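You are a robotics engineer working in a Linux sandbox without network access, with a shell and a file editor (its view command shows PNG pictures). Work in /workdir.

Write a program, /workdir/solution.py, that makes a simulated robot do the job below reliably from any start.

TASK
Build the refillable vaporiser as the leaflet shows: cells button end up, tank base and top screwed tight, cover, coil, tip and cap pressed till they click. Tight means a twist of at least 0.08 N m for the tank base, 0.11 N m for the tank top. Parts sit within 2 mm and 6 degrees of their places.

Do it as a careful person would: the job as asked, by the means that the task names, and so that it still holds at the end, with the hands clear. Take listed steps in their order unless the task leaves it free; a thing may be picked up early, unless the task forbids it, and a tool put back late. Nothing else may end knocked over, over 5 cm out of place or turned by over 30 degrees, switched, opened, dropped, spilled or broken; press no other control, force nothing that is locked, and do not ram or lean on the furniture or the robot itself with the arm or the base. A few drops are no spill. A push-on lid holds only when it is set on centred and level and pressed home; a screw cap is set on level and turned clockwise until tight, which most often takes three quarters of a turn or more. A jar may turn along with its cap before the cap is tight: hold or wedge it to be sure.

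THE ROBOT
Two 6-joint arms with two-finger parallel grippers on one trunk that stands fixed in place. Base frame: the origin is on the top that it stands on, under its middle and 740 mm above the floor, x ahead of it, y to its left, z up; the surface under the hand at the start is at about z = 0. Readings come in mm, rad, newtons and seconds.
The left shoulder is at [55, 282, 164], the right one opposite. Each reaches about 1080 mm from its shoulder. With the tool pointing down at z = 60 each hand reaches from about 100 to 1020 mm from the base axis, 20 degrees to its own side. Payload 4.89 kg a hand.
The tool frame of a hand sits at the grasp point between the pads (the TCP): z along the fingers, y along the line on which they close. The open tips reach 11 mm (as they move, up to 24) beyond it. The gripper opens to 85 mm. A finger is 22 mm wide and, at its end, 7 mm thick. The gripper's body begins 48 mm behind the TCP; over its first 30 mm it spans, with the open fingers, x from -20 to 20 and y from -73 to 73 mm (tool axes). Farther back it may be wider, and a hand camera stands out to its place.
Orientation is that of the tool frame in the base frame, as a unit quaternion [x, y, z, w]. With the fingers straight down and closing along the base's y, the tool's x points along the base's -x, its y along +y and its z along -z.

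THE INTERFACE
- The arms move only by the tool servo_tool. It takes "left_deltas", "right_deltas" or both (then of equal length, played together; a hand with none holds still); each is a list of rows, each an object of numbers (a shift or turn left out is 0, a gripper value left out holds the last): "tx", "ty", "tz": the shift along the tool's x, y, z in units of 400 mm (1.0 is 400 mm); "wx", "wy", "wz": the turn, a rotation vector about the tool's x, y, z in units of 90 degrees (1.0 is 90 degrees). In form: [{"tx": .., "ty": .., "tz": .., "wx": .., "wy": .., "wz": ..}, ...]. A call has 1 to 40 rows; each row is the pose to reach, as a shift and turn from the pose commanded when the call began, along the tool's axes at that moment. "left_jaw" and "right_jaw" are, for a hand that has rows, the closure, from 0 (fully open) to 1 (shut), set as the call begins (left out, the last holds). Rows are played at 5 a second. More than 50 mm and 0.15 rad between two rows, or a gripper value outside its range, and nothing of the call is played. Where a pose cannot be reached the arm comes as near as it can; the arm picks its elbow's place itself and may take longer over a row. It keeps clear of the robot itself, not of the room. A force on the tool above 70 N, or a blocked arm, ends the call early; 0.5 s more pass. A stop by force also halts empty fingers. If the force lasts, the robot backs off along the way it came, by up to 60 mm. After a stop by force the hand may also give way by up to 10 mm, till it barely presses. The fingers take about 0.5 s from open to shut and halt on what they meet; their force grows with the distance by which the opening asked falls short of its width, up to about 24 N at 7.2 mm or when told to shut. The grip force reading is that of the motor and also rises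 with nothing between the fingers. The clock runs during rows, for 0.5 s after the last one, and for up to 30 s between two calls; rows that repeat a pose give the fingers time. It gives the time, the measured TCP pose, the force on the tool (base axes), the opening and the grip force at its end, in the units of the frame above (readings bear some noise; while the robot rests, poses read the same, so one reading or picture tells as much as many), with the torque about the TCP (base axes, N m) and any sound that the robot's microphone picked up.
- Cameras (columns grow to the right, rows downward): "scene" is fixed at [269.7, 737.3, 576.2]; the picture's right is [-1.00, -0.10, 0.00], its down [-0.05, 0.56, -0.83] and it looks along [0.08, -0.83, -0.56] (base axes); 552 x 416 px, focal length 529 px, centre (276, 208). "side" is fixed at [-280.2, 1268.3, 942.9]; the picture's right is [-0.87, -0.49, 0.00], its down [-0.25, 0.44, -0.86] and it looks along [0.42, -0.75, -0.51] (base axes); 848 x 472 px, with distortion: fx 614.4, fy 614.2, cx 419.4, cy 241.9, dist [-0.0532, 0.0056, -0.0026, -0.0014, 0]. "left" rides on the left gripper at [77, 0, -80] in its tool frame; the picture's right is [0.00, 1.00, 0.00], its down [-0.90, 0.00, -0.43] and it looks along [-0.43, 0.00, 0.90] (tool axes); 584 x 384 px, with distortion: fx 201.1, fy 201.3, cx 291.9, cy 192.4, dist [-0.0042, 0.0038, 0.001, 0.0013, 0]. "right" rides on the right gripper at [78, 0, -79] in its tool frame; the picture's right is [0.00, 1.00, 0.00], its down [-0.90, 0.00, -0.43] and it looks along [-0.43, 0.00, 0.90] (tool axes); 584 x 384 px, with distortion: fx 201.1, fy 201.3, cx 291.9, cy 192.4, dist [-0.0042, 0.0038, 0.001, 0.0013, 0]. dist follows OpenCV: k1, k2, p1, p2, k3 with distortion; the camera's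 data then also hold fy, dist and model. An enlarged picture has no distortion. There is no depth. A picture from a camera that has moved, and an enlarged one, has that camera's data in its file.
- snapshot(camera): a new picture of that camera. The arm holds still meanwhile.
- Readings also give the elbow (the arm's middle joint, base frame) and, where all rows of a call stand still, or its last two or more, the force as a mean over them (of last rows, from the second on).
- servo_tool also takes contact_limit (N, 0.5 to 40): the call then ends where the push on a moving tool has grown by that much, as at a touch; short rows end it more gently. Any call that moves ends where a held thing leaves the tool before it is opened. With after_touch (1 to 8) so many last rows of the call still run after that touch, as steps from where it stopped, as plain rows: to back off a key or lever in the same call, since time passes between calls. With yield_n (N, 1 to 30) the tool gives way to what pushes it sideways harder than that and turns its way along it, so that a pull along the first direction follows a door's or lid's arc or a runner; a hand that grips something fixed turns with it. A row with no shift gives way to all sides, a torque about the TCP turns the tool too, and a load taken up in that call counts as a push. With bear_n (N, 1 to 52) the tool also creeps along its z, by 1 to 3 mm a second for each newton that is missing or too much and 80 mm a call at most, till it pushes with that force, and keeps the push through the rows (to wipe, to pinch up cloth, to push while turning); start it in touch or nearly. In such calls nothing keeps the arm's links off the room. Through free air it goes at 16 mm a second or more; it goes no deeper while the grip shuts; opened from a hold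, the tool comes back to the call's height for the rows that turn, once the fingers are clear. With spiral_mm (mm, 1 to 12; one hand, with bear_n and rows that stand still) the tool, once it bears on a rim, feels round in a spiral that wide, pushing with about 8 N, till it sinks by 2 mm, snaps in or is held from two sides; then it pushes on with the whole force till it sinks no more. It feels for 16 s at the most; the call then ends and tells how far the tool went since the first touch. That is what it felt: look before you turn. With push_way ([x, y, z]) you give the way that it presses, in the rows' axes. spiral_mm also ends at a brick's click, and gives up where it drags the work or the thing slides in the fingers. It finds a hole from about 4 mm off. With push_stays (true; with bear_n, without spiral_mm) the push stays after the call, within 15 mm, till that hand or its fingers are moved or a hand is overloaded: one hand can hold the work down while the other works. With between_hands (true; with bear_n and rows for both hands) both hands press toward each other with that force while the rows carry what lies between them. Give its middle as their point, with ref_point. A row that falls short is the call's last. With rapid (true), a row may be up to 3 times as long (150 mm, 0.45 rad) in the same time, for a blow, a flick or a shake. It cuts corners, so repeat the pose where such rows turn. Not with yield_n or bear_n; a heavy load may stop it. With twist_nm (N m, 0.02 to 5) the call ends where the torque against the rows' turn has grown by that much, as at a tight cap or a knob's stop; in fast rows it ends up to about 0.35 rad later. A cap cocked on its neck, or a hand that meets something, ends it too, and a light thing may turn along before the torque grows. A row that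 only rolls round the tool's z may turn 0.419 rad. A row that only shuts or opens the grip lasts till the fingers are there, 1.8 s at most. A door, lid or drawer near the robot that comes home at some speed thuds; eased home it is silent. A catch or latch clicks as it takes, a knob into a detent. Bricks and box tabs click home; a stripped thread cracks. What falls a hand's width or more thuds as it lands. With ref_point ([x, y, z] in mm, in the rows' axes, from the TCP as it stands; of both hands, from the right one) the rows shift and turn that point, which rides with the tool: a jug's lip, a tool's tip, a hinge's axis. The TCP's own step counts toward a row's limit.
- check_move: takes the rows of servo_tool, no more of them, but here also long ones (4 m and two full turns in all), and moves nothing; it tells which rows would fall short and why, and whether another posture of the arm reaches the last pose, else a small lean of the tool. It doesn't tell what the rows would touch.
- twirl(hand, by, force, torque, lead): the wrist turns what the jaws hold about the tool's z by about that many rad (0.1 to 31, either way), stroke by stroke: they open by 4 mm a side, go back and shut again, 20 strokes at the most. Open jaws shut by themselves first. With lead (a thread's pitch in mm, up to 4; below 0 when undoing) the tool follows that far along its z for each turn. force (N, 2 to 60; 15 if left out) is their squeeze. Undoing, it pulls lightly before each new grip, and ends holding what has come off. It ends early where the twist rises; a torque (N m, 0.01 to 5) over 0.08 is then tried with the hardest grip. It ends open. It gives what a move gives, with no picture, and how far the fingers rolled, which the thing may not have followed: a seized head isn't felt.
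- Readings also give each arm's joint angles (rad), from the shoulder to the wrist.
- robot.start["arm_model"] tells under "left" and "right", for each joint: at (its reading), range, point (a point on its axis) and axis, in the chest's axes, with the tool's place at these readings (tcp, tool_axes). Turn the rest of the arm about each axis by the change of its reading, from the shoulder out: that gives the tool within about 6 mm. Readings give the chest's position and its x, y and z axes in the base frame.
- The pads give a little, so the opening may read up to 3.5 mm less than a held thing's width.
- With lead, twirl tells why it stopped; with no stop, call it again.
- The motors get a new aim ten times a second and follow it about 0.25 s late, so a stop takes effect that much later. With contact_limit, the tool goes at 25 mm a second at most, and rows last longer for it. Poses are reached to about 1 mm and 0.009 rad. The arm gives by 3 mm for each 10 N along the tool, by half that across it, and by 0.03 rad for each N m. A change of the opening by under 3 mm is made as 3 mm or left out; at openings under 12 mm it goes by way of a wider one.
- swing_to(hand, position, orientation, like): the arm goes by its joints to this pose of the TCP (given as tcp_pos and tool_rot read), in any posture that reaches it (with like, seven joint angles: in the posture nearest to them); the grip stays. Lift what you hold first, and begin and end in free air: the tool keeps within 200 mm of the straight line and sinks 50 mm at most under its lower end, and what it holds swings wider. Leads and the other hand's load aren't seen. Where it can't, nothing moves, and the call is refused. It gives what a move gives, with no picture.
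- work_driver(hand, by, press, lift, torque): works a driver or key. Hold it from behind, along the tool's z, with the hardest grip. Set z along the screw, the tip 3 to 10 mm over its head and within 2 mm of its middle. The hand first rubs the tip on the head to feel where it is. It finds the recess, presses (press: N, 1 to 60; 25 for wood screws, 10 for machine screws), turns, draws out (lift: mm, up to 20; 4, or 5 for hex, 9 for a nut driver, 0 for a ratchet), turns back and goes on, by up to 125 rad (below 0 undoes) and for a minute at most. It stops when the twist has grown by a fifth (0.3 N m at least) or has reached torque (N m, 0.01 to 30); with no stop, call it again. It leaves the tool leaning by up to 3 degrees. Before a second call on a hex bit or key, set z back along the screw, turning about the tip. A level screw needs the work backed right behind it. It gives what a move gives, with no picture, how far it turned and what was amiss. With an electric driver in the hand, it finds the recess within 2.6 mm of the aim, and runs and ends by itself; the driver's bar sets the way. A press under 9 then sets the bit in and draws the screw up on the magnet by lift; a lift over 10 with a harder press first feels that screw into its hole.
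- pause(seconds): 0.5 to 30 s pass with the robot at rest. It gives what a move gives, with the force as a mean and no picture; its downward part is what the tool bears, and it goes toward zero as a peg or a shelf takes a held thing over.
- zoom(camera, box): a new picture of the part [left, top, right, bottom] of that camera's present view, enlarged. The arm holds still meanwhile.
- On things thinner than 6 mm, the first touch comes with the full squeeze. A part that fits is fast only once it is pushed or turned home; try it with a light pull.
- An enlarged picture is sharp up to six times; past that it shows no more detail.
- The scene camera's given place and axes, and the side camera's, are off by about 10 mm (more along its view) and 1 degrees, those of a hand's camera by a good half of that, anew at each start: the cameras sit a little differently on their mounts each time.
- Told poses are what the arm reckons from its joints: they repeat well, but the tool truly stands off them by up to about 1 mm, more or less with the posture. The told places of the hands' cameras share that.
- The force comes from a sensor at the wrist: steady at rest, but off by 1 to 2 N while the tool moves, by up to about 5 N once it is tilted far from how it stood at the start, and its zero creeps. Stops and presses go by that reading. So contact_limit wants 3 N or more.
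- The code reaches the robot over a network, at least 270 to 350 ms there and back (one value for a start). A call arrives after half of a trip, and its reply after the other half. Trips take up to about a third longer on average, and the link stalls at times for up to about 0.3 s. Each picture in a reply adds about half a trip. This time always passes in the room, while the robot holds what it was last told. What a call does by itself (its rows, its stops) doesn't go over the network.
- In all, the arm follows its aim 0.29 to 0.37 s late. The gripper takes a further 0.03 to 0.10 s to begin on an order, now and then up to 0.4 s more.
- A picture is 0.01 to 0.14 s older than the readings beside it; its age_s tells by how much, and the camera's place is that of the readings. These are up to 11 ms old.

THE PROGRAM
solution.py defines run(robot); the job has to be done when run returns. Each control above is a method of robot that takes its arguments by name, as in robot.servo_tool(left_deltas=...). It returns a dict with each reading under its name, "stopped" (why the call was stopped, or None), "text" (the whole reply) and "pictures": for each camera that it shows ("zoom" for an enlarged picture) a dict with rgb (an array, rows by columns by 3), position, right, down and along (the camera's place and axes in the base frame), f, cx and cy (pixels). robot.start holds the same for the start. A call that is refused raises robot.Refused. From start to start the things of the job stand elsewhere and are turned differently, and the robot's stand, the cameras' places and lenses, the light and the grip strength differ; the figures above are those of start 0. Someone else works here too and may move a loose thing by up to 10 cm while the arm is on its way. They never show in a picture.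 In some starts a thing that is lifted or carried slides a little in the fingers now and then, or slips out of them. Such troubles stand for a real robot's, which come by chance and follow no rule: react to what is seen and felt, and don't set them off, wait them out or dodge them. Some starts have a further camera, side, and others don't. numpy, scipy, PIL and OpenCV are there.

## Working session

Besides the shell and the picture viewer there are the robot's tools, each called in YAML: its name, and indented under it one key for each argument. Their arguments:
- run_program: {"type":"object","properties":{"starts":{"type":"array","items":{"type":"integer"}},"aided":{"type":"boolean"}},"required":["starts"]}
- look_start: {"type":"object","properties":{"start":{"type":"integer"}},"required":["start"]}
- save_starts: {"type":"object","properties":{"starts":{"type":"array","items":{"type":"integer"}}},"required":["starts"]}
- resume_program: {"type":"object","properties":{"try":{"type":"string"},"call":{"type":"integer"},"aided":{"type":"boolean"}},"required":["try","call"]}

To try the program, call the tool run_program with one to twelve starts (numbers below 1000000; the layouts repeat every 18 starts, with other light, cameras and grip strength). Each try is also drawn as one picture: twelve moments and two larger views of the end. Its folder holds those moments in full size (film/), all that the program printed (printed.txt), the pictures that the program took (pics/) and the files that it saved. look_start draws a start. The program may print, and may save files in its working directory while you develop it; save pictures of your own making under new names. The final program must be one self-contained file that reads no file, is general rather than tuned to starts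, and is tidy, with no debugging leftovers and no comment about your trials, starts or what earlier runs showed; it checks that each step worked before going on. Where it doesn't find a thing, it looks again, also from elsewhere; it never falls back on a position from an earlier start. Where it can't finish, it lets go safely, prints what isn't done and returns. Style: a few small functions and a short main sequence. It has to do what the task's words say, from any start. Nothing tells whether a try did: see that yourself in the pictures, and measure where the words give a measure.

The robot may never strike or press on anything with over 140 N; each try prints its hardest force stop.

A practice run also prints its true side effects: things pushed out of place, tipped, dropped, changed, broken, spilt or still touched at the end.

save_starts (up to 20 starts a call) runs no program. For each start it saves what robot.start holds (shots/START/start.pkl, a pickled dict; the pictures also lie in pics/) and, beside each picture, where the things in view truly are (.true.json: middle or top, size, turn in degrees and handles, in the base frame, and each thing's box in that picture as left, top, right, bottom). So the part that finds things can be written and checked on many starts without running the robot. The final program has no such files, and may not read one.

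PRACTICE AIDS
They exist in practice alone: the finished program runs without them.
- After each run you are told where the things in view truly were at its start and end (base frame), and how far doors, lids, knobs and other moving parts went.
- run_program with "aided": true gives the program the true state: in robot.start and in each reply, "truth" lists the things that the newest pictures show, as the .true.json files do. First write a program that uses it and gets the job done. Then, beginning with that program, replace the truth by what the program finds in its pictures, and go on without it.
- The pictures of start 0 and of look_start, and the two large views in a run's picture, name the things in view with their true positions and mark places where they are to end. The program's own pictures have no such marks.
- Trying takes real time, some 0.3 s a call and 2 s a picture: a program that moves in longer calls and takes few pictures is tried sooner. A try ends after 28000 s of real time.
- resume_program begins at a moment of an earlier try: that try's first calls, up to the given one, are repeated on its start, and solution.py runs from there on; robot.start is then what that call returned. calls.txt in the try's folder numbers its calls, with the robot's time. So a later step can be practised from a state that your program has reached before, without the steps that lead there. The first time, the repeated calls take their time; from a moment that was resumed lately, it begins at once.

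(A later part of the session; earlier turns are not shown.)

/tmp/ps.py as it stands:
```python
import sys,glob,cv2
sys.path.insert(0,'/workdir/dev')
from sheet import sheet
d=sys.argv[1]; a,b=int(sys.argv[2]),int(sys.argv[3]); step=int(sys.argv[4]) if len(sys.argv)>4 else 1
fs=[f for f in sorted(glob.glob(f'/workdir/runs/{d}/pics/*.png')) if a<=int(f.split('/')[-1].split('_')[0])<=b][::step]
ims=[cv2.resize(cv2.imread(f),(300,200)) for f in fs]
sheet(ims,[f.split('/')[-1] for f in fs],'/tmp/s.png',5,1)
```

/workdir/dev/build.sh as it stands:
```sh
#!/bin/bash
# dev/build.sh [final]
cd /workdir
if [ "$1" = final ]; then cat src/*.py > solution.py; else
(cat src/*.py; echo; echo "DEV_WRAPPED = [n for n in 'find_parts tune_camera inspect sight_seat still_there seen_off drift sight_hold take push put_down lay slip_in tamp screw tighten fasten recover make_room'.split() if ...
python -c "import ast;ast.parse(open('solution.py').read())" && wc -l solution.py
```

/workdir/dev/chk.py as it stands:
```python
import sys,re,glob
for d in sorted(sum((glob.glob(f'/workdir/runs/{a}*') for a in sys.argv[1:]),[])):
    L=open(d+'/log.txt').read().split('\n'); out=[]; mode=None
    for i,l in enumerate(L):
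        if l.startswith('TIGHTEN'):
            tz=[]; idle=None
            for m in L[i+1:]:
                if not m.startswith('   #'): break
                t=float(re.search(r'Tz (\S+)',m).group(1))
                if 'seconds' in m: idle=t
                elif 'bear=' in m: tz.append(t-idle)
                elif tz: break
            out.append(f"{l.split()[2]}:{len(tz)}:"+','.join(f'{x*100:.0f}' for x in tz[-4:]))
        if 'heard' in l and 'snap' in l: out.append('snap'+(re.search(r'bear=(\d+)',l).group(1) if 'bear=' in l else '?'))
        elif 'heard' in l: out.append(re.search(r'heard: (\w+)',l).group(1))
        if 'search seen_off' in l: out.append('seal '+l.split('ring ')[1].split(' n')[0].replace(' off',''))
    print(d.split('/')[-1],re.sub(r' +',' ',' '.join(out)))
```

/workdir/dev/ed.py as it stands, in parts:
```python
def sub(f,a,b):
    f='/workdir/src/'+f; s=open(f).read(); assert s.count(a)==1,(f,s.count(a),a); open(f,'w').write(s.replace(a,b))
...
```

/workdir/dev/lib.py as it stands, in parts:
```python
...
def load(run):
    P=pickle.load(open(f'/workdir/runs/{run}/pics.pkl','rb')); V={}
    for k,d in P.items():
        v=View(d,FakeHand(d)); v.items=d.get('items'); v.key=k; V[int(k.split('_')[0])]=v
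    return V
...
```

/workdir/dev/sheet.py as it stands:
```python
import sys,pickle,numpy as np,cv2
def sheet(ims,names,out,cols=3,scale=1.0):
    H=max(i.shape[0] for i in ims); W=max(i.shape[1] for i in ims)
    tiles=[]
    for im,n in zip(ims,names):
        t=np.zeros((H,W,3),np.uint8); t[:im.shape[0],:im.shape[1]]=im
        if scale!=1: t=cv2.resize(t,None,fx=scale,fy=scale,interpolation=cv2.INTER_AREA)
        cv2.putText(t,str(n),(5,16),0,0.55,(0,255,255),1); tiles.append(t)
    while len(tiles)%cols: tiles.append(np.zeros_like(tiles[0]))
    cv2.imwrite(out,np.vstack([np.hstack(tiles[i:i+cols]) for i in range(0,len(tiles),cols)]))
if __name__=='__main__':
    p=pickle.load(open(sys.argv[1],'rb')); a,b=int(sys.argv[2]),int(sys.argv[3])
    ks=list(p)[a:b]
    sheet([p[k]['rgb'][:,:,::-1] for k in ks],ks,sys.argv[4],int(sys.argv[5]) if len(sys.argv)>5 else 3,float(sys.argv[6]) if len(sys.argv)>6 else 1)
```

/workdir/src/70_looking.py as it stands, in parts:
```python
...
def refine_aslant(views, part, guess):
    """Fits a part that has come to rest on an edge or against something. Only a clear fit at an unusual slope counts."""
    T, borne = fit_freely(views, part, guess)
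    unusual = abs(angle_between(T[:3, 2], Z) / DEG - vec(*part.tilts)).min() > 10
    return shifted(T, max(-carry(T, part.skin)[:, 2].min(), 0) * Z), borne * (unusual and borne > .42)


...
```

resume_program:
  try: "069_start175"
  call: 160
  aided: true

```text
start 175: the program ran to its end; ended at 896 s after 232 calls; force stops 0; side effects: none; picture: runs/072_start175/film.png
truly, at the start (base frame, mm): vaporiser body middle [146.0, 162.0, 38.0], turned -122.0 degrees; battery cell middle [324.0, 183.0, 33.0], turned -22.0 degrees; battery cell middle [230.0, 37.0, 33.0], turned 166.0 degrees; air ring middle [234.0, -129.0, 17.0], turned -90.0 degrees; seal ring middle [234.0, -181.0, 16.0], turned -90.0 degrees; tank tube middle [67.0, -92.0, 13.0], turned -34.0 degrees; cell cover middle [341.0, 278.0, 8.0], turned -141.0 degrees; tank base middle [144.0, -321.0, 15.0], turned -63.0 degrees; heating coil middle [206.0, -48.0, 6.0], turned -129.0 degrees; tank top middle [284.0, -45.0, 12.0], turned -86.0 degrees; drip tip middle [173.0, 44.0, 8.0], turned 41.0 degrees; dust cap middle [131.0, 57.0, 7.0], turned -89.0 degrees; leaflet middle [508.0, 615.0, 133.0], turned -90.0 degrees; leaflet middle [505.0, 41.0, 133.0], turned -90.0 degrees; dosing plunger middle [284.0, 444.0, 63.0], turned -90.0 degrees; dosing plunger middle [284.0, 400.0, 63.0], turned -90.0 degrees
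truly, at the end (base frame, mm): vaporiser body middle [150.0, 159.0, 38.0], turned -129.0 degrees; air ring middle [234.0, -129.0, 17.0], turned -90.0 degrees; seal ring middle [234.0, -181.0, 16.0], turned -90.0 degrees; tank tube middle [67.0, -92.0, 13.0], turned -34.0 degrees; cell cover middle [160.0, 171.0, 68.0], turned -129.0 degrees; tank base middle [134.0, 139.0, 87.0], turned -30.0 degrees; heating coil middle [206.0, -48.0, 6.0], turned -129.0 degrees; tank top middle [284.0, -45.0, 12.0], turned -86.0 degrees; drip tip middle [173.0, 44.0, 8.0], turned 41.0 degrees; dust cap middle [131.0, 57.0, 7.0], turned -89.0 degrees; dosing plunger middle [284.0, 356.0, 63.0], turned -90.0 degrees; thumb nut middle [194.0, 365.0, 9.0], turned -90.0 degrees; dosing plunger middle [284.0, 400.0, 63.0], turned -90.0 degrees; thumb nut middle [194.0, 435.0, 9.0], turned -90.0 degrees; dosing plunger middle [284.0, 444.0, 63.0], turned -90.0 degrees; leaflet middle [505.0, 41.0, 133.0], turned -90.0 degrees
['body', 'air ring', 'coil', 'seal ring', 'tube', 'tank top', 'drip tip', 'dust cap']
```

```bash
cd /workdir; grep -v "^   #" runs/072_start175/log.txt | grep  "identify tank base\|PRINT\|measure k.* tank base\|grasp\|PUSH\|TAKE\|PUT\|LAY\|TIGHTEN" | cut -c1-240 | head -50; python dev/chk.py 072
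```

```text
  identify tank base 0.15 [ 194.9 -378.9    0. ] yaw 0.0 z[0.0, 0.0, 1.0] (vs truth@36 [ 1.9 -4.9 -2.8] tilt 139 yaw 177.0)
  grasp building=False pitch 20>20 w 30.0 at [ 196.  -379.4   27.3] yaw -202
  identify tank base 0.11 [ 197.8 -378.5   30.5] yaw 180.0 z[0.0, 0.0, -1.0] (vs truth@47 [ 4.8 -4.5 -2.8] tilt 139 yaw 177.0)
  identify tank base 0.16 [ 199.8 -380.6   29. ] yaw -42.0 z[-0.525, 0.473, -0.707] (vs truth@47 [-1.3  0.7  0.2] tilt 139 yaw 177.0)
  measure k[4, 5] tank base 180:0.18 0:0.14 21:0.15 21:0.17 21:0.15 103:0.17 137:0.42 138:0.45 157:0.31 155:0.29 159:0.20 158:0.26 23:0.15 25:0.15 21:0.18 20:0.19 136:0.33 135:0.36 43:0.16 42:0.16 44:0.14 44:0.14 113:0.24 113:0.24 21:0.14 2
  grasp building=False pitch 20>20 w 30.0 at [ 197.9 -376.8   35. ] yaw -208
PUSH tank base cpu 63
  identify tank base 0.14 [ 157.9 -352.7   30.5] yaw 180.0 z[0.0, 0.0, -1.0] (vs truth@97 [-1.1 -0.7  0.2] tilt 180 yaw -176.0)
  grasp building=False pitch 35>-55 w 30.0 at [ 168.1 -352.7   29.8] yaw -180
  identify tank base 0.21 [ 158.3 -352.2   30.5] yaw 180.0 z[0.0, 0.0, -1.0] (vs truth@108 [-0.7 -0.2  0.2] tilt 180 yaw -176.0)
  identify tank base 0.13 [ 160.6 -352.9   32.2] yaw 2.8 z[-0.374, -0.018, -0.927] (vs truth@108 [-4.1 -1.1  3.1] tilt 180 yaw -176.0)
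  measure k[10, 11] tank base 180:0.43 0:0.11 21:0.14 21:0.14 21:0.14 21:0.15 90:0.17 164:0.31 165:0.31 163:0.19 168:0.30 165:0.25 174:0.34 165:0.28 172:0.34 21:0.15 21:0.14 24:0.13 26:0.14 20:0.14 20:0.15 143:0.26 148:0.31 23:0.16 23:0.15 
  grasp building=False pitch 35>-55 w 30.0 at [ 168.3 -352.3   29.8] yaw -180
TAKE cpu 124
PUT_DOWN cpu 125
  grasp building=False pitch 35>-55 w 30.0 at [ 132.9 -166.6   27.9] yaw 45
  identify tank base 0.15 [ 152.3 -156.6   17.8] yaw 41.3 z[-0.732, -0.644, -0.225] (vs truth@129 [-0.9 -0.4  0.3] tilt 103 yaw 108.0)
  measure k[20, 21] tank base 103:0.62 103:0.61 0:0.27 21:0.27 21:0.27 90:0.27 21:0.26 90:0.25 90:0.27 90:0.27 [ 152.5 -156.4   17.8] yaw 41.4 z[-0.731, -0.644, -0.225] (vs truth@129 [-0.7 -0.2  0.3] tilt 103 yaw 108.0)
  grasp building=False pitch 35>-55 w 30.0 at [ 134.9 -171.8   30. ] yaw 41
TAKE cpu 138
PUT_DOWN cpu 138
  grasp building=True pitch 13>0 w 25.0 at [ 134.9 -260.    39.1] yaw 15
  identify tank base 0.22 [ 136.9 -260.2    0. ] yaw 0.0 z[0.0, 0.0, 1.0] (vs truth@149 [-1.1 -0.2  0.2] tilt 21 yaw 151.0)
  identify tank base 0.18 [ 141.8 -257.     1.4] yaw -148.6 z[-0.32, -0.195, 0.927] (vs truth@149 [-1.   0.   0.6] tilt 21 yaw 151.0)
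  measure k[30, 31] tank base 0:0.34 21:0.37 21:0.32 21:0.26 21:0.27 180:0.32 103:0.24 103:0.21 90:0.27 90:0.23 22:0.36 22:0.36 21:0.31 20:0.29 19:0.29 18:0.29 44:0.28 44:0.28 21:0.26 21:0.27 44:0.25 43:0.25 68:0.27 68:0.29 45:0.26 45:0.26 
  grasp building=False pitch -0>21 w 30.0 at [ 134.6 -259.8   27.2] yaw -158
TAKE cpu 152
PUT_DOWN cpu 153
  grasp building=True pitch 0>0 w 25.0 at [400.3 280.   39.6] yaw -53
  identify tank base 0.37 [401.2 280.    0. ] yaw 0.0 z[0.0, 0.0, 1.0] (vs truth@169 [0.2 0.  0.2] tilt 1 yaw -112.0)
  measure k[40, 41] tank base 0:0.71 21:0.30 21:0.30 21:0.28 90:0.24 180:0.26 90:0.23 103:0.24 90:0.27 103:0.23 [401.3 280.1   0. ] yaw 0.0 z[0.0, 0.0, 1.0] (vs truth@169 [0.3 0.1 0.2] tilt 1 yaw -112.0)
  grasp building=True pitch -0>0 w 25.0 at [401.3 280.1  39.6] yaw -60
TAKE cpu 165
LAY body tank base cpu 165
TIGHTEN tank base cpu 169
PRINT ['body', 'air ring', 'coil', 'seal ring', 'tube', 'tank top', 'drip tip', 'dust cap']
072_start175 base:5:6,12,4,17
```

```bash
cd /workdir; python - <<'E'
import sys; sys.path.insert(0,'dev')
from ed import sub, func
sub('70_looking.py',"""borne * (unusual and borne > .42)""",""".9 * borne * (unusual and borne > .38)""")
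E
cat > dev/tops.py <<'E'
# sheet of the pictures that look at the body's top from above (the look before each part)
import sys,glob,cv2,json,numpy as np
sys.path.insert(0,'/workdir/dev')
from sheet import sheet
ims,names=[],[]
for d in sys.argv[1:]:
    fs=[]
    for f in sorted(glob.glob(f'/workdir/runs/{d}/pics/*_zoom.json')):
        j=json.load(open(f))
        if 285<j['position'][2]<420 and 650<j['f']<1100: fs.append(f[:-4]+'png')
    fs=fs[-14:]
    ims+=[cv2.resize(cv2.imread(f),(210,140)) for f in fs]+[np.zeros((140,210,3),np.uint8)]*(14-len(fs)); names+=[d[-3:]+' '+f.split('/')[-1][:4] for f in fs]+['']*(14-len(fs))
sheet(ims,names,'/tmp/s.png',7,1)
E
python dev/tops.py 069_start171 069_start172
```

```text
(no output)
```

View /tmp/s.png

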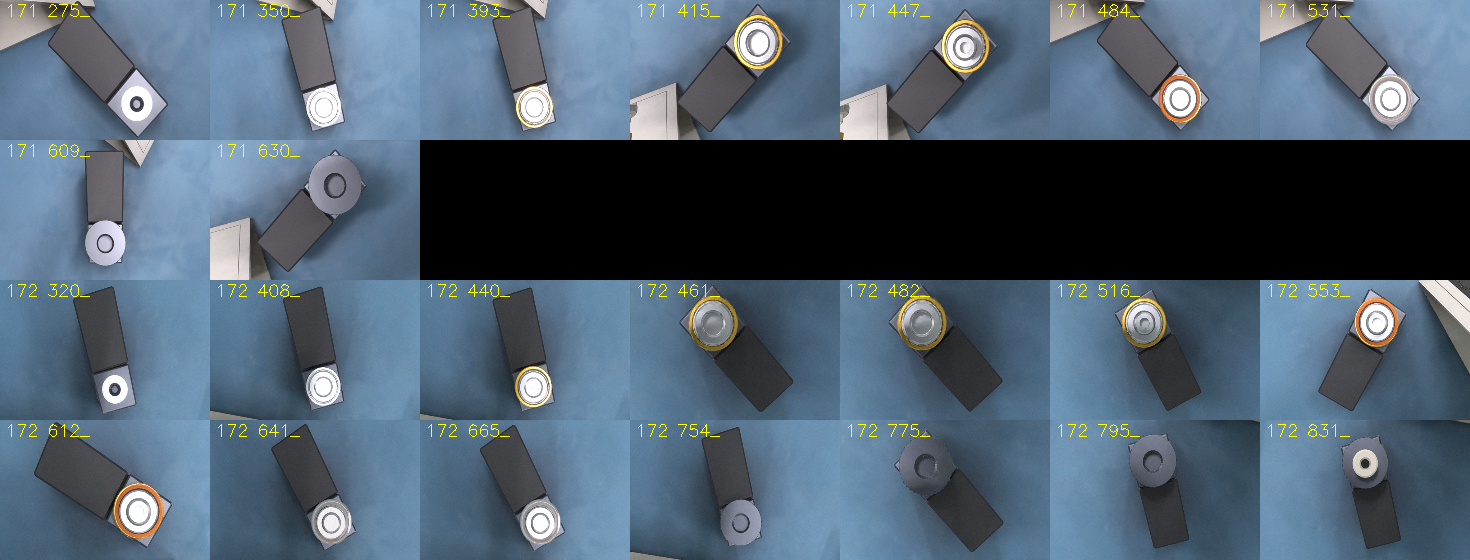

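```bash
cd /workdir; python /tmp/ps.py 069_start171 135 250 2
```

```text
(no output)
```

View /tmp/s.png

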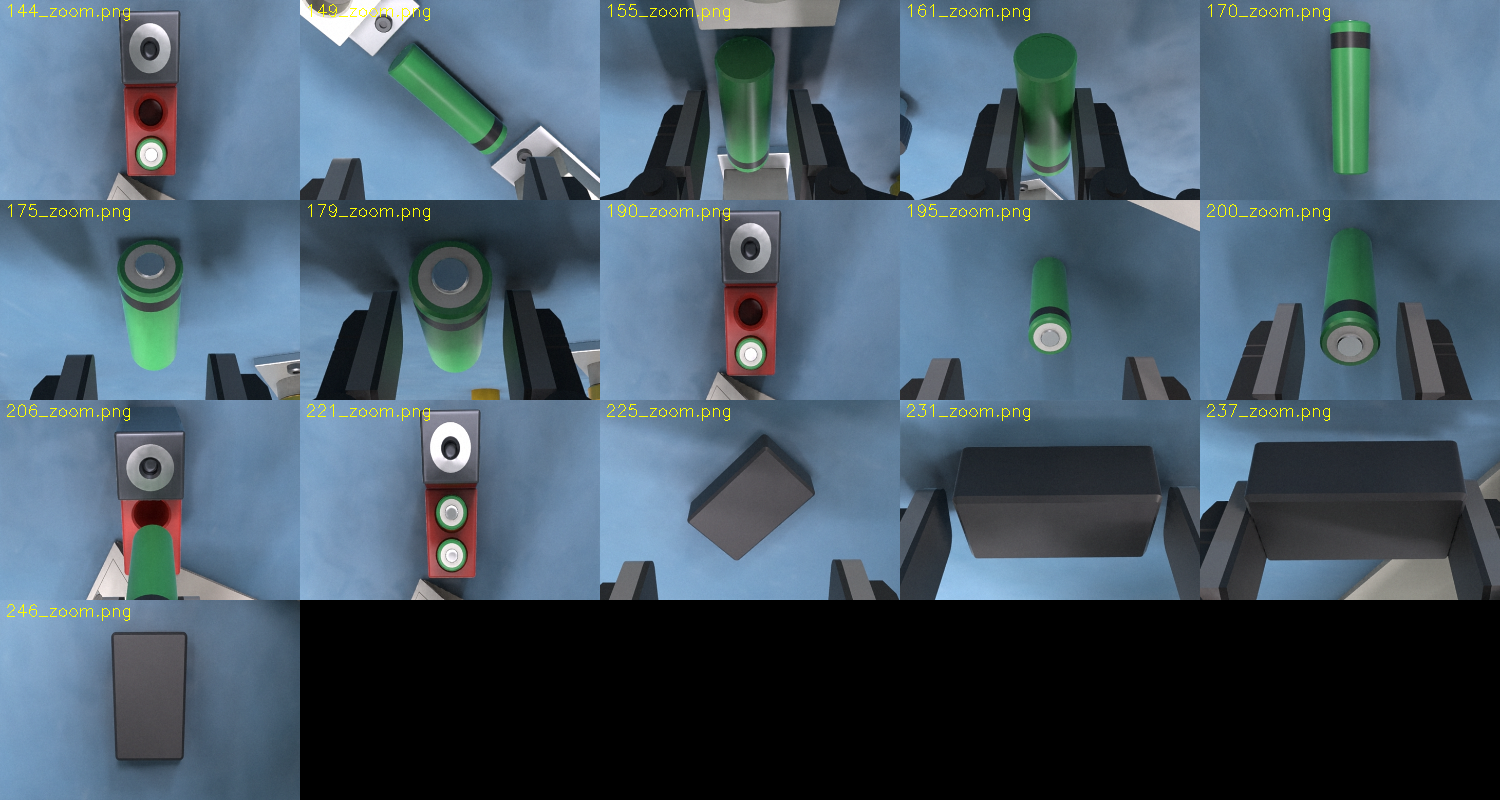

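```bash
cd /workdir; cp -r src dev/src_073; dev/build.sh final; python -c "import solution"; awk 'length>130' solution.py | head
```

```text
1911 solution.py
```

run_program:
  starts: [178,179,180,181,182,183,184,185]

```text
start 178: the program ran to its end; ended at 1358 s after 625 calls; force stops 0; side effects: none; picture: runs/073_start178/film.png
truly, at the start (base frame, mm): vaporiser body middle [268.0, 42.0, 38.0], turned -45.0 degrees; battery cell middle [318.0, 223.0, 33.0], turned 138.0 degrees; battery cell middle [107.0, 53.0, 33.0], turned 53.0 degrees; air ring middle [234.0, -179.0, 17.0], turned -90.0 degrees; seal ring middle [234.0, -231.0, 16.0], turned -86.0 degrees; tank tube middle [26.0, -145.0, 13.0], turned 98.0 degrees; cell cover middle [73.0, -67.0, 8.0], turned 146.0 degrees; tank base middle [334.0, -63.0, 15.0], turned -54.0 degrees; heating coil middle [110.0, -4.0, 6.0], turned -76.0 degrees; tank top middle [202.0, -35.0, 12.0], turned -171.0 degrees; drip tip middle [277.0, -89.0, 8.0], turned 8.0 degrees; dust cap middle [430.0, -268.0, 7.0], turned -16.0 degrees; leaflet middle [487.0, 3.0, 133.0], turned -92.0 degrees; dosing plunger middle [284.0, 306.0, 63.0], turned -90.0 degrees; dosing plunger middle [284.0, 350.0, 63.0], turned -90.0 degrees; dosing plunger middle [284.0, 394.0, 63.0], turned -90.0 degrees
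truly, at the end (base frame, mm): vaporiser body middle [187.0, 119.0, 38.0], turned -48.0 degrees; battery cell middle [184.0, 122.0, 39.0], turned 105.0 degrees; battery cell middle [168.0, 139.0, 39.0], turned 139.0 degrees; air ring middle [204.0, 100.0, 89.0], turned -79.0 degrees; seal ring middle [204.0, 100.0, 95.0], turned 166.0 degrees; tank tube middle [204.0, 99.0, 110.0], turned -114.0 degrees; cell cover middle [176.0, 131.0, 68.0], turned -48.0 degrees; tank base middle [204.0, 100.0, 87.0], turned -26.0 degrees; heating coil middle [204.0, 100.0, 106.0], turned -38.0 degrees; tank top middle [204.0, 100.0, 123.0], turned -178.0 degrees; drip tip middle [204.0, 100.0, 140.0], turned -133.0 degrees; dust cap middle [204.0, 100.0, 147.0], turned 65.0 degrees; dosing plunger middle [284.0, 306.0, 63.0], turned -90.0 degrees; dosing plunger middle [284.0, 350.0, 63.0], turned -90.0 degrees; thumb nut middle [194.0, 315.0, 9.0], turned -90.0 degrees; leaflet middle [487.0, 3.0, 133.0], turned -92.0 degrees
The vaporiser is built.

start 179: the program ran to its end; ended at 1151 s after 556 calls; force stops 0; side effects: none; picture: runs/073_start179/film.png
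truly, at the start (base frame, mm): vaporiser body middle [232.0, 103.0, 38.0], turned -104.0 degrees; battery cell middle [267.0, 285.0, 33.0], turned 126.0 degrees; battery cell middle [303.0, 141.0, 33.0], turned -132.0 degrees; air ring middle [284.0, -79.0, 17.0], turned -90.0 degrees; seal ring middle [284.0, -131.0, 16.0], turned -90.0 degrees; tank tube middle [367.0, 73.0, 13.0], turned 57.0 degrees; cell cover middle [95.0, -84.0, 8.0], turned -55.0 degrees; tank base middle [403.0, -4.0, 15.0], turned 18.0 degrees; heating coil middle [181.0, -11.0, 6.0], turned -119.0 degrees; tank top middle [196.0, -90.0, 12.0], turned -118.0 degrees; drip tip middle [91.0, 57.0, 8.0], turned 142.0 degrees; dust cap middle [338.0, 20.0, 7.0], turned 99.0 degrees; leaflet middle [559.0, -3.0, 133.0], turned -91.0 degrees; dosing plunger middle [334.0, 406.0, 63.0], turned -90.0 degrees; dosing plunger middle [334.0, 450.0, 63.0], turned -90.0 degrees; dosing plunger middle [334.0, 494.0, 63.0], turned -90.0 degrees
truly, at the end (base frame, mm): vaporiser body middle [243.0, 97.0, 38.0], turned -118.0 degrees; battery cell middle [255.0, 122.0, 39.0], turned 83.0 degrees; battery cell middle [244.0, 101.0, 39.0], turned 125.0 degrees; air ring middle [230.0, 75.0, 89.0], turned -105.0 degrees; seal ring middle [231.0, 74.0, 95.0], turned -55.0 degrees; tank tube middle [231.0, 75.0, 110.0], turned 55.0 degrees; cell cover middle [250.0, 111.0, 68.0], turned 62.0 degrees; tank base middle [231.0, 74.0, 87.0], turned 35.0 degrees; heating coil middle [231.0, 74.0, 106.0], turned 48.0 degrees; tank top middle [231.0, 74.0, 123.0], turned -113.0 degrees; drip tip middle [231.0, 74.0, 140.0], turned 28.0 degrees; dust cap middle [231.0, 74.0, 147.0], turned 132.0 degrees;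 leaflet middle [559.0, -3.0, 133.0], turned -91.0 degrees; dosing plunger middle [334.0, 406.0, 63.0], turned -90.0 degrees; thumb nut middle [244.0, 415.0, 9.0], turned -90.0 degrees; dosing plunger middle [334.0, 450.0, 63.0], turned -90.0 degrees
The vaporiser is built.

start 180: the program ran to its end; ended at 1373 s after 659 calls; force stops 0; side effects: none; picture: runs/073_start180/film.png
truly, at the start (base frame, mm): vaporiser body middle [365.0, 113.0, 38.0], turned 58.0 degrees; battery cell middle [327.0, 284.0, 33.0], turned 132.0 degrees; battery cell middle [287.0, 39.0, 33.0], turned -77.0 degrees; air ring middle [334.0, -79.0, 17.0], turned -89.0 degrees; seal ring middle [334.0, -131.0, 16.0], turned -90.0 degrees; tank tube middle [252.0, 110.0, 13.0], turned 132.0 degrees; cell cover middle [447.0, 291.0, 8.0], turned -8.0 degrees; tank base middle [245.0, -107.0, 15.0], turned 160.0 degrees; heating coil middle [405.0, 29.0, 6.0], turned -63.0 degrees; tank top middle [467.0, -205.0, 12.0], turned 139.0 degrees; drip tip middle [105.0, -83.0, 8.0], turned 130.0 degrees; dust cap middle [233.0, -22.0, 7.0], turned 60.0 degrees; leaflet middle [618.0, 68.0, 133.0], turned -94.0 degrees; dosing plunger middle [384.0, 406.0, 63.0], turned -90.0 degrees; dosing plunger middle [384.0, 450.0, 63.0], turned -90.0 degrees; dosing plunger middle [384.0, 494.0, 63.0], turned -90.0 degrees
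truly, at the end (base frame, mm): vaporiser body middle [366.0, 114.0, 38.0], turned 53.0 degrees; battery cell middle [349.0, 91.0, 39.0], turned 127.0 degrees; battery cell middle [363.0, 110.0, 39.0], turned -37.0 degrees; air ring middle [381.0, 134.0, 89.0], turned -96.0 degrees; seal ring middle [381.0, 134.0, 95.0], turned -102.0 degrees; tank tube middle [381.0, 134.0, 110.0], turned 171.0 degrees; cell cover middle [356.0, 101.0, 68.0], turned 53.0 degrees; tank base middle [381.0, 134.0, 87.0], turned -117.0 degrees; heating coil middle [381.0, 134.0, 106.0], turned -118.0 degrees; tank top middle [381.0, 134.0, 123.0], turned -176.0 degrees; drip tip middle [381.0, 134.0, 140.0], turned 65.0 degrees; dust cap middle [381.0, 134.0, 147.0], turned 90.0 degrees; leaflet middle [618.0, 68.0, 133.0], turned -94.0 degrees; dosing plunger middle [384.0, 406.0, 63.0], turned -90.0 degrees; dosing plunger middle [384.0, 450.0, 63.0], turned -90.0 degrees; thumb nut middle [294.0, 415.0, 9.0], turned -90.0 degrees
Setback: the left arm fell short: stopped in row 11 (left hand): the held thing left the tool; the commanded pose is now the measured one
Setback: the tank top has moved
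Setback: the left arm fell short: stopped in row 6 (left hand): the held thing left the tool; the commanded pose is now the measured one
The vaporiser is built.

start 181: the program ran to its end; ended at 1169 s after 566 calls; force stops 0; side effects: none; picture: runs/073_start181/film.png
truly, at the start (base frame, mm): vaporiser body middle [407.0, 107.0, 38.0], turned 155.0 degrees; battery cell middle [425.0, 213.0, 33.0], turned -91.0 degrees; battery cell middle [329.0, 11.0, 33.0], turned 93.0 degrees; air ring middle [334.0, -79.0, 17.0], turned -90.0 degrees; seal ring middle [334.0, -131.0, 16.0], turned -90.0 degrees; tank tube middle [470.0, -156.0, 13.0], turned 4.0 degrees; cell cover middle [214.0, 199.0, 8.0], turned -77.0 degrees; tank base middle [376.0, -287.0, 15.0], turned -95.0 degrees; heating coil middle [290.0, 100.0, 6.0], turned 17.0 degrees; tank top middle [429.0, 10.0, 12.0], turned -152.0 degrees; drip tip middle [234.0, 15.0, 8.0], turned -9.0 degrees; dust cap middle [269.0, -71.0, 7.0], turned -162.0 degrees; dosing plunger middle [384.0, 406.0, 63.0], turned -90.0 degrees; dosing plunger middle [384.0, 450.0, 63.0], turned -90.0 degrees; dosing plunger middle [384.0, 494.0, 63.0], turned -90.0 degrees; leaflet middle [594.0, 117.0, 133.0], turned -86.0 degrees
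truly, at the end (base frame, mm): vaporiser body middle [407.0, 106.0, 38.0], turned 154.0 degrees; battery cell middle [432.0, 94.0, 39.0], turned -114.0 degrees; battery cell middle [411.0, 104.0, 39.0], turned 131.0 degrees; air ring middle [384.0, 118.0, 89.0], turned -57.0 degrees; seal ring middle [384.0, 118.0, 95.0], turned -27.0 degrees; tank tube middle [384.0, 118.0, 110.0], turned -8.0 degrees; cell cover middle [421.0, 99.0, 68.0], turned -26.0 degrees; tank base middle [384.0, 118.0, 87.0], turned -46.0 degrees; heating coil middle [384.0, 118.0, 106.0], turned -112.0 degrees; tank top middle [384.0, 118.0, 123.0], turned -153.0 degrees; drip tip middle [384.0, 118.0, 140.0], turned -97.0 degrees; dust cap middle [384.0, 118.0, 147.0], turned -99.0 degrees; leaflet middle [594.0, 117.0, 133.0], turned -86.0 degrees; dosing plunger middle [384.0, 406.0, 63.0], turned -90.0 degrees; dosing plunger middle [384.0, 450.0, 63.0], turned -90.0 degrees; thumb nut middle [294.0, 415.0, 9.0], turned -90.0 degrees
The vaporiser is built.

start 182: the program ran to its end; ended at 1327 s after 667 calls; force stops 0; side effects: none; picture: runs/073_start182/film.png
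truly, at the start (base frame, mm): vaporiser body middle [256.0, 112.0, 38.0], turned -58.0 degrees; battery cell middle [272.0, 200.0, 33.0], turned 115.0 degrees; battery cell middle [408.0, 95.0, 33.0], turned -95.0 degrees; air ring middle [334.0, -79.0, 17.0], turned -90.0 degrees; seal ring middle [334.0, -131.0, 16.0], turned -90.0 degrees; tank tube middle [470.0, 67.0, 13.0], turned -39.0 degrees; cell cover middle [447.0, -12.0, 8.0], turned 94.0 degrees; tank base middle [352.0, -220.0, 15.0], turned -71.0 degrees; heating coil middle [300.0, 27.0, 6.0], turned -60.0 degrees; tank top middle [574.0, -209.0, 12.0], turned -86.0 degrees; drip tip middle [364.0, 141.0, 8.0], turned -123.0 degrees; dust cap middle [274.0, -237.0, 7.0], turned 28.0 degrees; leaflet middle [614.0, 41.0, 133.0], turned -89.0 degrees; dosing plunger middle [384.0, 406.0, 63.0], turned -90.0 degrees; dosing plunger middle [384.0, 450.0, 63.0], turned -90.0 degrees; dosing plunger middle [384.0, 494.0, 63.0], turned -90.0 degrees
truly, at the end (base frame, mm): vaporiser body middle [269.0, 113.0, 38.0], turned -82.0 degrees; battery cell middle [265.0, 140.0, 39.0], turned 123.0 degrees; battery cell middle [269.0, 117.0, 39.0], turned -117.0 degrees; air ring middle [272.0, 87.0, 89.0], turned -67.0 degrees; seal ring middle [273.0, 88.0, 95.0], turned -115.0 degrees; tank tube middle [273.0, 87.0, 110.0], turned -77.0 degrees; cell cover middle [267.0, 129.0, 68.0], turned 98.0 degrees; tank base middle [273.0, 87.0, 87.0], turned -92.0 degrees; heating coil middle [273.0, 87.0, 106.0], turned 64.0 degrees; tank top middle [273.0, 87.0, 123.0], turned -39.0 degrees; drip tip middle [273.0, 87.0, 140.0], turned -35.0 degrees; dust cap middle [273.0, 87.0, 147.0], turned 83.0 degrees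; leaflet middle [614.0, 41.0, 133.0], turned -89.0 degrees; dosing plunger middle [384.0, 406.0, 63.0], turned -90.0 degrees; dosing plunger middle [384.0, 450.0, 63.0], turned -90.0 degrees
Setback: the tube has moved
The vaporiser is built.

start 183: the program ran to its end; ended at 1224 s after 582 calls; force stops 0; side effects: none; picture: runs/073_start183/film.png
truly, at the start (base frame, mm): vaporiser body middle [365.0, -15.0, 38.0], turned -148.0 degrees; battery cell middle [468.0, 135.0, 33.0], turned 92.0 degrees; battery cell middle [371.0, -109.0, 33.0], turned 137.0 degrees; air ring middle [334.0, -179.0, 17.0], turned -90.0 degrees; seal ring middle [334.0, -231.0, 16.0], turned -90.0 degrees; tank tube middle [323.0, -371.0, 13.0], turned -66.0 degrees; cell cover middle [289.0, 217.0, 8.0], turned -134.0 degrees; tank base middle [304.0, 138.0, 15.0], turned -164.0 degrees; heating coil middle [166.0, -203.0, 6.0], turned 15.0 degrees; tank top middle [479.0, 81.0, 12.0], turned 163.0 degrees; drip tip middle [234.0, -217.0, 8.0], turned 50.0 degrees; dust cap middle [285.0, -34.0, 7.0], turned 38.0 degrees; dosing plunger middle [384.0, 306.0, 63.0], turned -90.0 degrees; dosing plunger middle [384.0, 350.0, 63.0], turned -90.0 degrees; dosing plunger middle [384.0, 394.0, 63.0], turned -90.0 degrees; leaflet middle [608.0, 565.0, 133.0], turned -90.0 degrees
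truly, at the end (base frame, mm): vaporiser body middle [373.0, -22.0, 38.0], turned -160.0 degrees; battery cell middle [399.0, -13.0, 39.0], turned 68.0 degrees; battery cell middle [378.0, -21.0, 39.0], turned 112.0 degrees; air ring middle [349.0, -31.0, 89.0], turned -144.0 degrees; seal ring middle [349.0, -31.0, 95.0], turned -114.0 degrees; tank tube middle [349.0, -31.0, 110.0], turned -91.0 degrees; cell cover middle [388.0, -17.0, 68.0], turned 21.0 degrees; tank base middle [349.0, -31.0, 87.0], turned -144.0 degrees; heating coil middle [349.0, -31.0, 106.0], turned -54.0 degrees; tank top middle [349.0, -31.0, 123.0], turned 170.0 degrees; drip tip middle [349.0, -31.0, 140.0], turned -89.0 degrees; dust cap middle [349.0, -31.0, 147.0], turned 74.0 degrees; leaflet middle [618.0, 29.0, 133.0], turned -92.0 degrees; dosing plunger middle [384.0, 306.0, 63.0], turned -90.0 degrees; dosing plunger middle [384.0, 350.0, 63.0], turned -90.0 degrees; thumb nut middle [294.0, 315.0, 9.0], turned -90.0 degrees
The vaporiser is built.

start 184: the program ran to its end; ended at 1301 s after 618 calls; force stops 0; side effects: none; picture: runs/073_start184/film.png
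truly, at the start (base frame, mm): vaporiser body middle [351.0, 21.0, 38.0], turned 108.0 degrees; battery cell middle [252.0, 212.0, 33.0], turned 112.0 degrees; battery cell middle [278.0, 0.0, 33.0], turned -154.0 degrees; air ring middle [284.0, -129.0, 17.0], turned -90.0 degrees; seal ring middle [284.0, -181.0, 16.0], turned -90.0 degrees; tank tube middle [172.0, 215.0, 13.0], turned -78.0 degrees; cell cover middle [157.0, -4.0, 8.0], turned -89.0 degrees; tank base middle [183.0, -168.0, 15.0], turned 97.0 degrees; heating coil middle [315.0, -258.0, 6.0], turned 74.0 degrees; tank top middle [224.0, -110.0, 12.0], turned -159.0 degrees; drip tip middle [232.0, -275.0, 8.0], turned -100.0 degrees; dust cap middle [310.0, -72.0, 7.0], turned -146.0 degrees; leaflet middle [549.0, 43.0, 133.0], turned -89.0 degrees; dosing plunger middle [334.0, 356.0, 63.0], turned -90.0 degrees; dosing plunger middle [334.0, 400.0, 63.0], turned -90.0 degrees
truly, at the end (base frame, mm): vaporiser body middle [355.0, 22.0, 38.0], turned 110.0 degrees; battery cell middle [365.0, -5.0, 39.0], turned 133.0 degrees; battery cell middle [356.0, 17.0, 39.0], turned -115.0 degrees; air ring middle [346.0, 46.0, 89.0], turned -84.0 degrees; seal ring middle [346.0, 45.0, 95.0], turned -44.0 degrees; tank tube middle [346.0, 46.0, 110.0], turned -86.0 degrees; cell cover middle [361.0, 7.0, 68.0], turned -70.0 degrees; tank base middle [346.0, 46.0, 87.0], turned 115.0 degrees; heating coil middle [346.0, 46.0, 106.0], turned 131.0 degrees; tank top middle [346.0, 46.0, 123.0], turned -137.0 degrees; drip tip middle [346.0, 46.0, 140.0], turned -57.0 degrees; dust cap middle [346.0, 46.0, 147.0], turned -97.0 degrees; leaflet middle [549.0, 43.0, 133.0], turned -89.0 degrees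; dosing plunger middle [334.0, 356.0, 63.0], turned -90.0 degrees; dosing plunger middle [334.0, 400.0, 63.0], turned -90.0 degrees; thumb nut middle [244.0, 365.0, 9.0], turned -90.0 degrees
The vaporiser is built.

start 185: the program ran to its end; ended at 1391 s after 652 calls; force stops 0; side effects: none; picture: runs/073_start185/film.png
truly, at the start (base frame, mm): vaporiser body middle [162.0, 196.0, 38.0], turned 148.0 degrees; battery cell middle [353.0, 190.0, 33.0], turned -129.0 degrees; battery cell middle [180.0, 22.0, 33.0], turned -130.0 degrees; air ring middle [234.0, -179.0, 17.0], turned -90.0 degrees; seal ring middle [234.0, -231.0, 16.0], turned -90.0 degrees; tank tube middle [256.0, -43.0, 13.0], turned 100.0 degrees; cell cover middle [320.0, -1.0, 8.0], turned -95.0 degrees; tank base middle [260.0, -310.0, 15.0], turned 129.0 degrees; heating coil middle [140.0, -28.0, 6.0], turned 118.0 degrees; tank top middle [74.0, -55.0, 12.0], turned -170.0 degrees; drip tip middle [310.0, -88.0, 8.0], turned -151.0 degrees; dust cap middle [134.0, -241.0, 7.0], turned -64.0 degrees; leaflet middle [530.0, -51.0, 133.0], turned -89.0 degrees; dosing plunger middle [284.0, 306.0, 63.0], turned -90.0 degrees; dosing plunger middle [284.0, 350.0, 63.0], turned -90.0 degrees; dosing plunger middle [284.0, 394.0, 63.0], turned -90.0 degrees
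truly, at the end (base frame, mm): vaporiser body middle [163.0, 199.0, 38.0], turned 156.0 degrees; battery cell middle [167.0, 197.0, 39.0], turned -148.0 degrees; battery cell middle [189.0, 188.0, 39.0], turned -73.0 degrees; air ring middle [140.0, 209.0, 89.0], turned 36.0 degrees; seal ring middle [140.0, 209.0, 95.0], turned -54.0 degrees; tank tube middle [140.0, 209.0, 110.0], turned 137.0 degrees; cell cover middle [178.0, 192.0, 68.0], turned -24.0 degrees; tank base middle [140.0, 209.0, 87.0], turned -165.0 degrees; heating coil middle [140.0, 209.0, 106.0], turned 20.0 degrees; tank top middle [140.0, 209.0, 123.0], turned -115.0 degrees; drip tip middle [140.0, 209.0, 140.0], turned -29.0 degrees; dust cap middle [140.0, 209.0, 147.0], turned 18.0 degrees; dosing plunger middle [284.0, 306.0, 63.0], turned -90.0 degrees; dosing plunger middle [284.0, 350.0, 63.0], turned -90.0 degrees; thumb nut middle [194.0, 315.0, 9.0], turned -90.0 degrees; dosing plunger middle [284.0, 394.0, 63.0], turned -90.0 degrees
The vaporiser is built.
```

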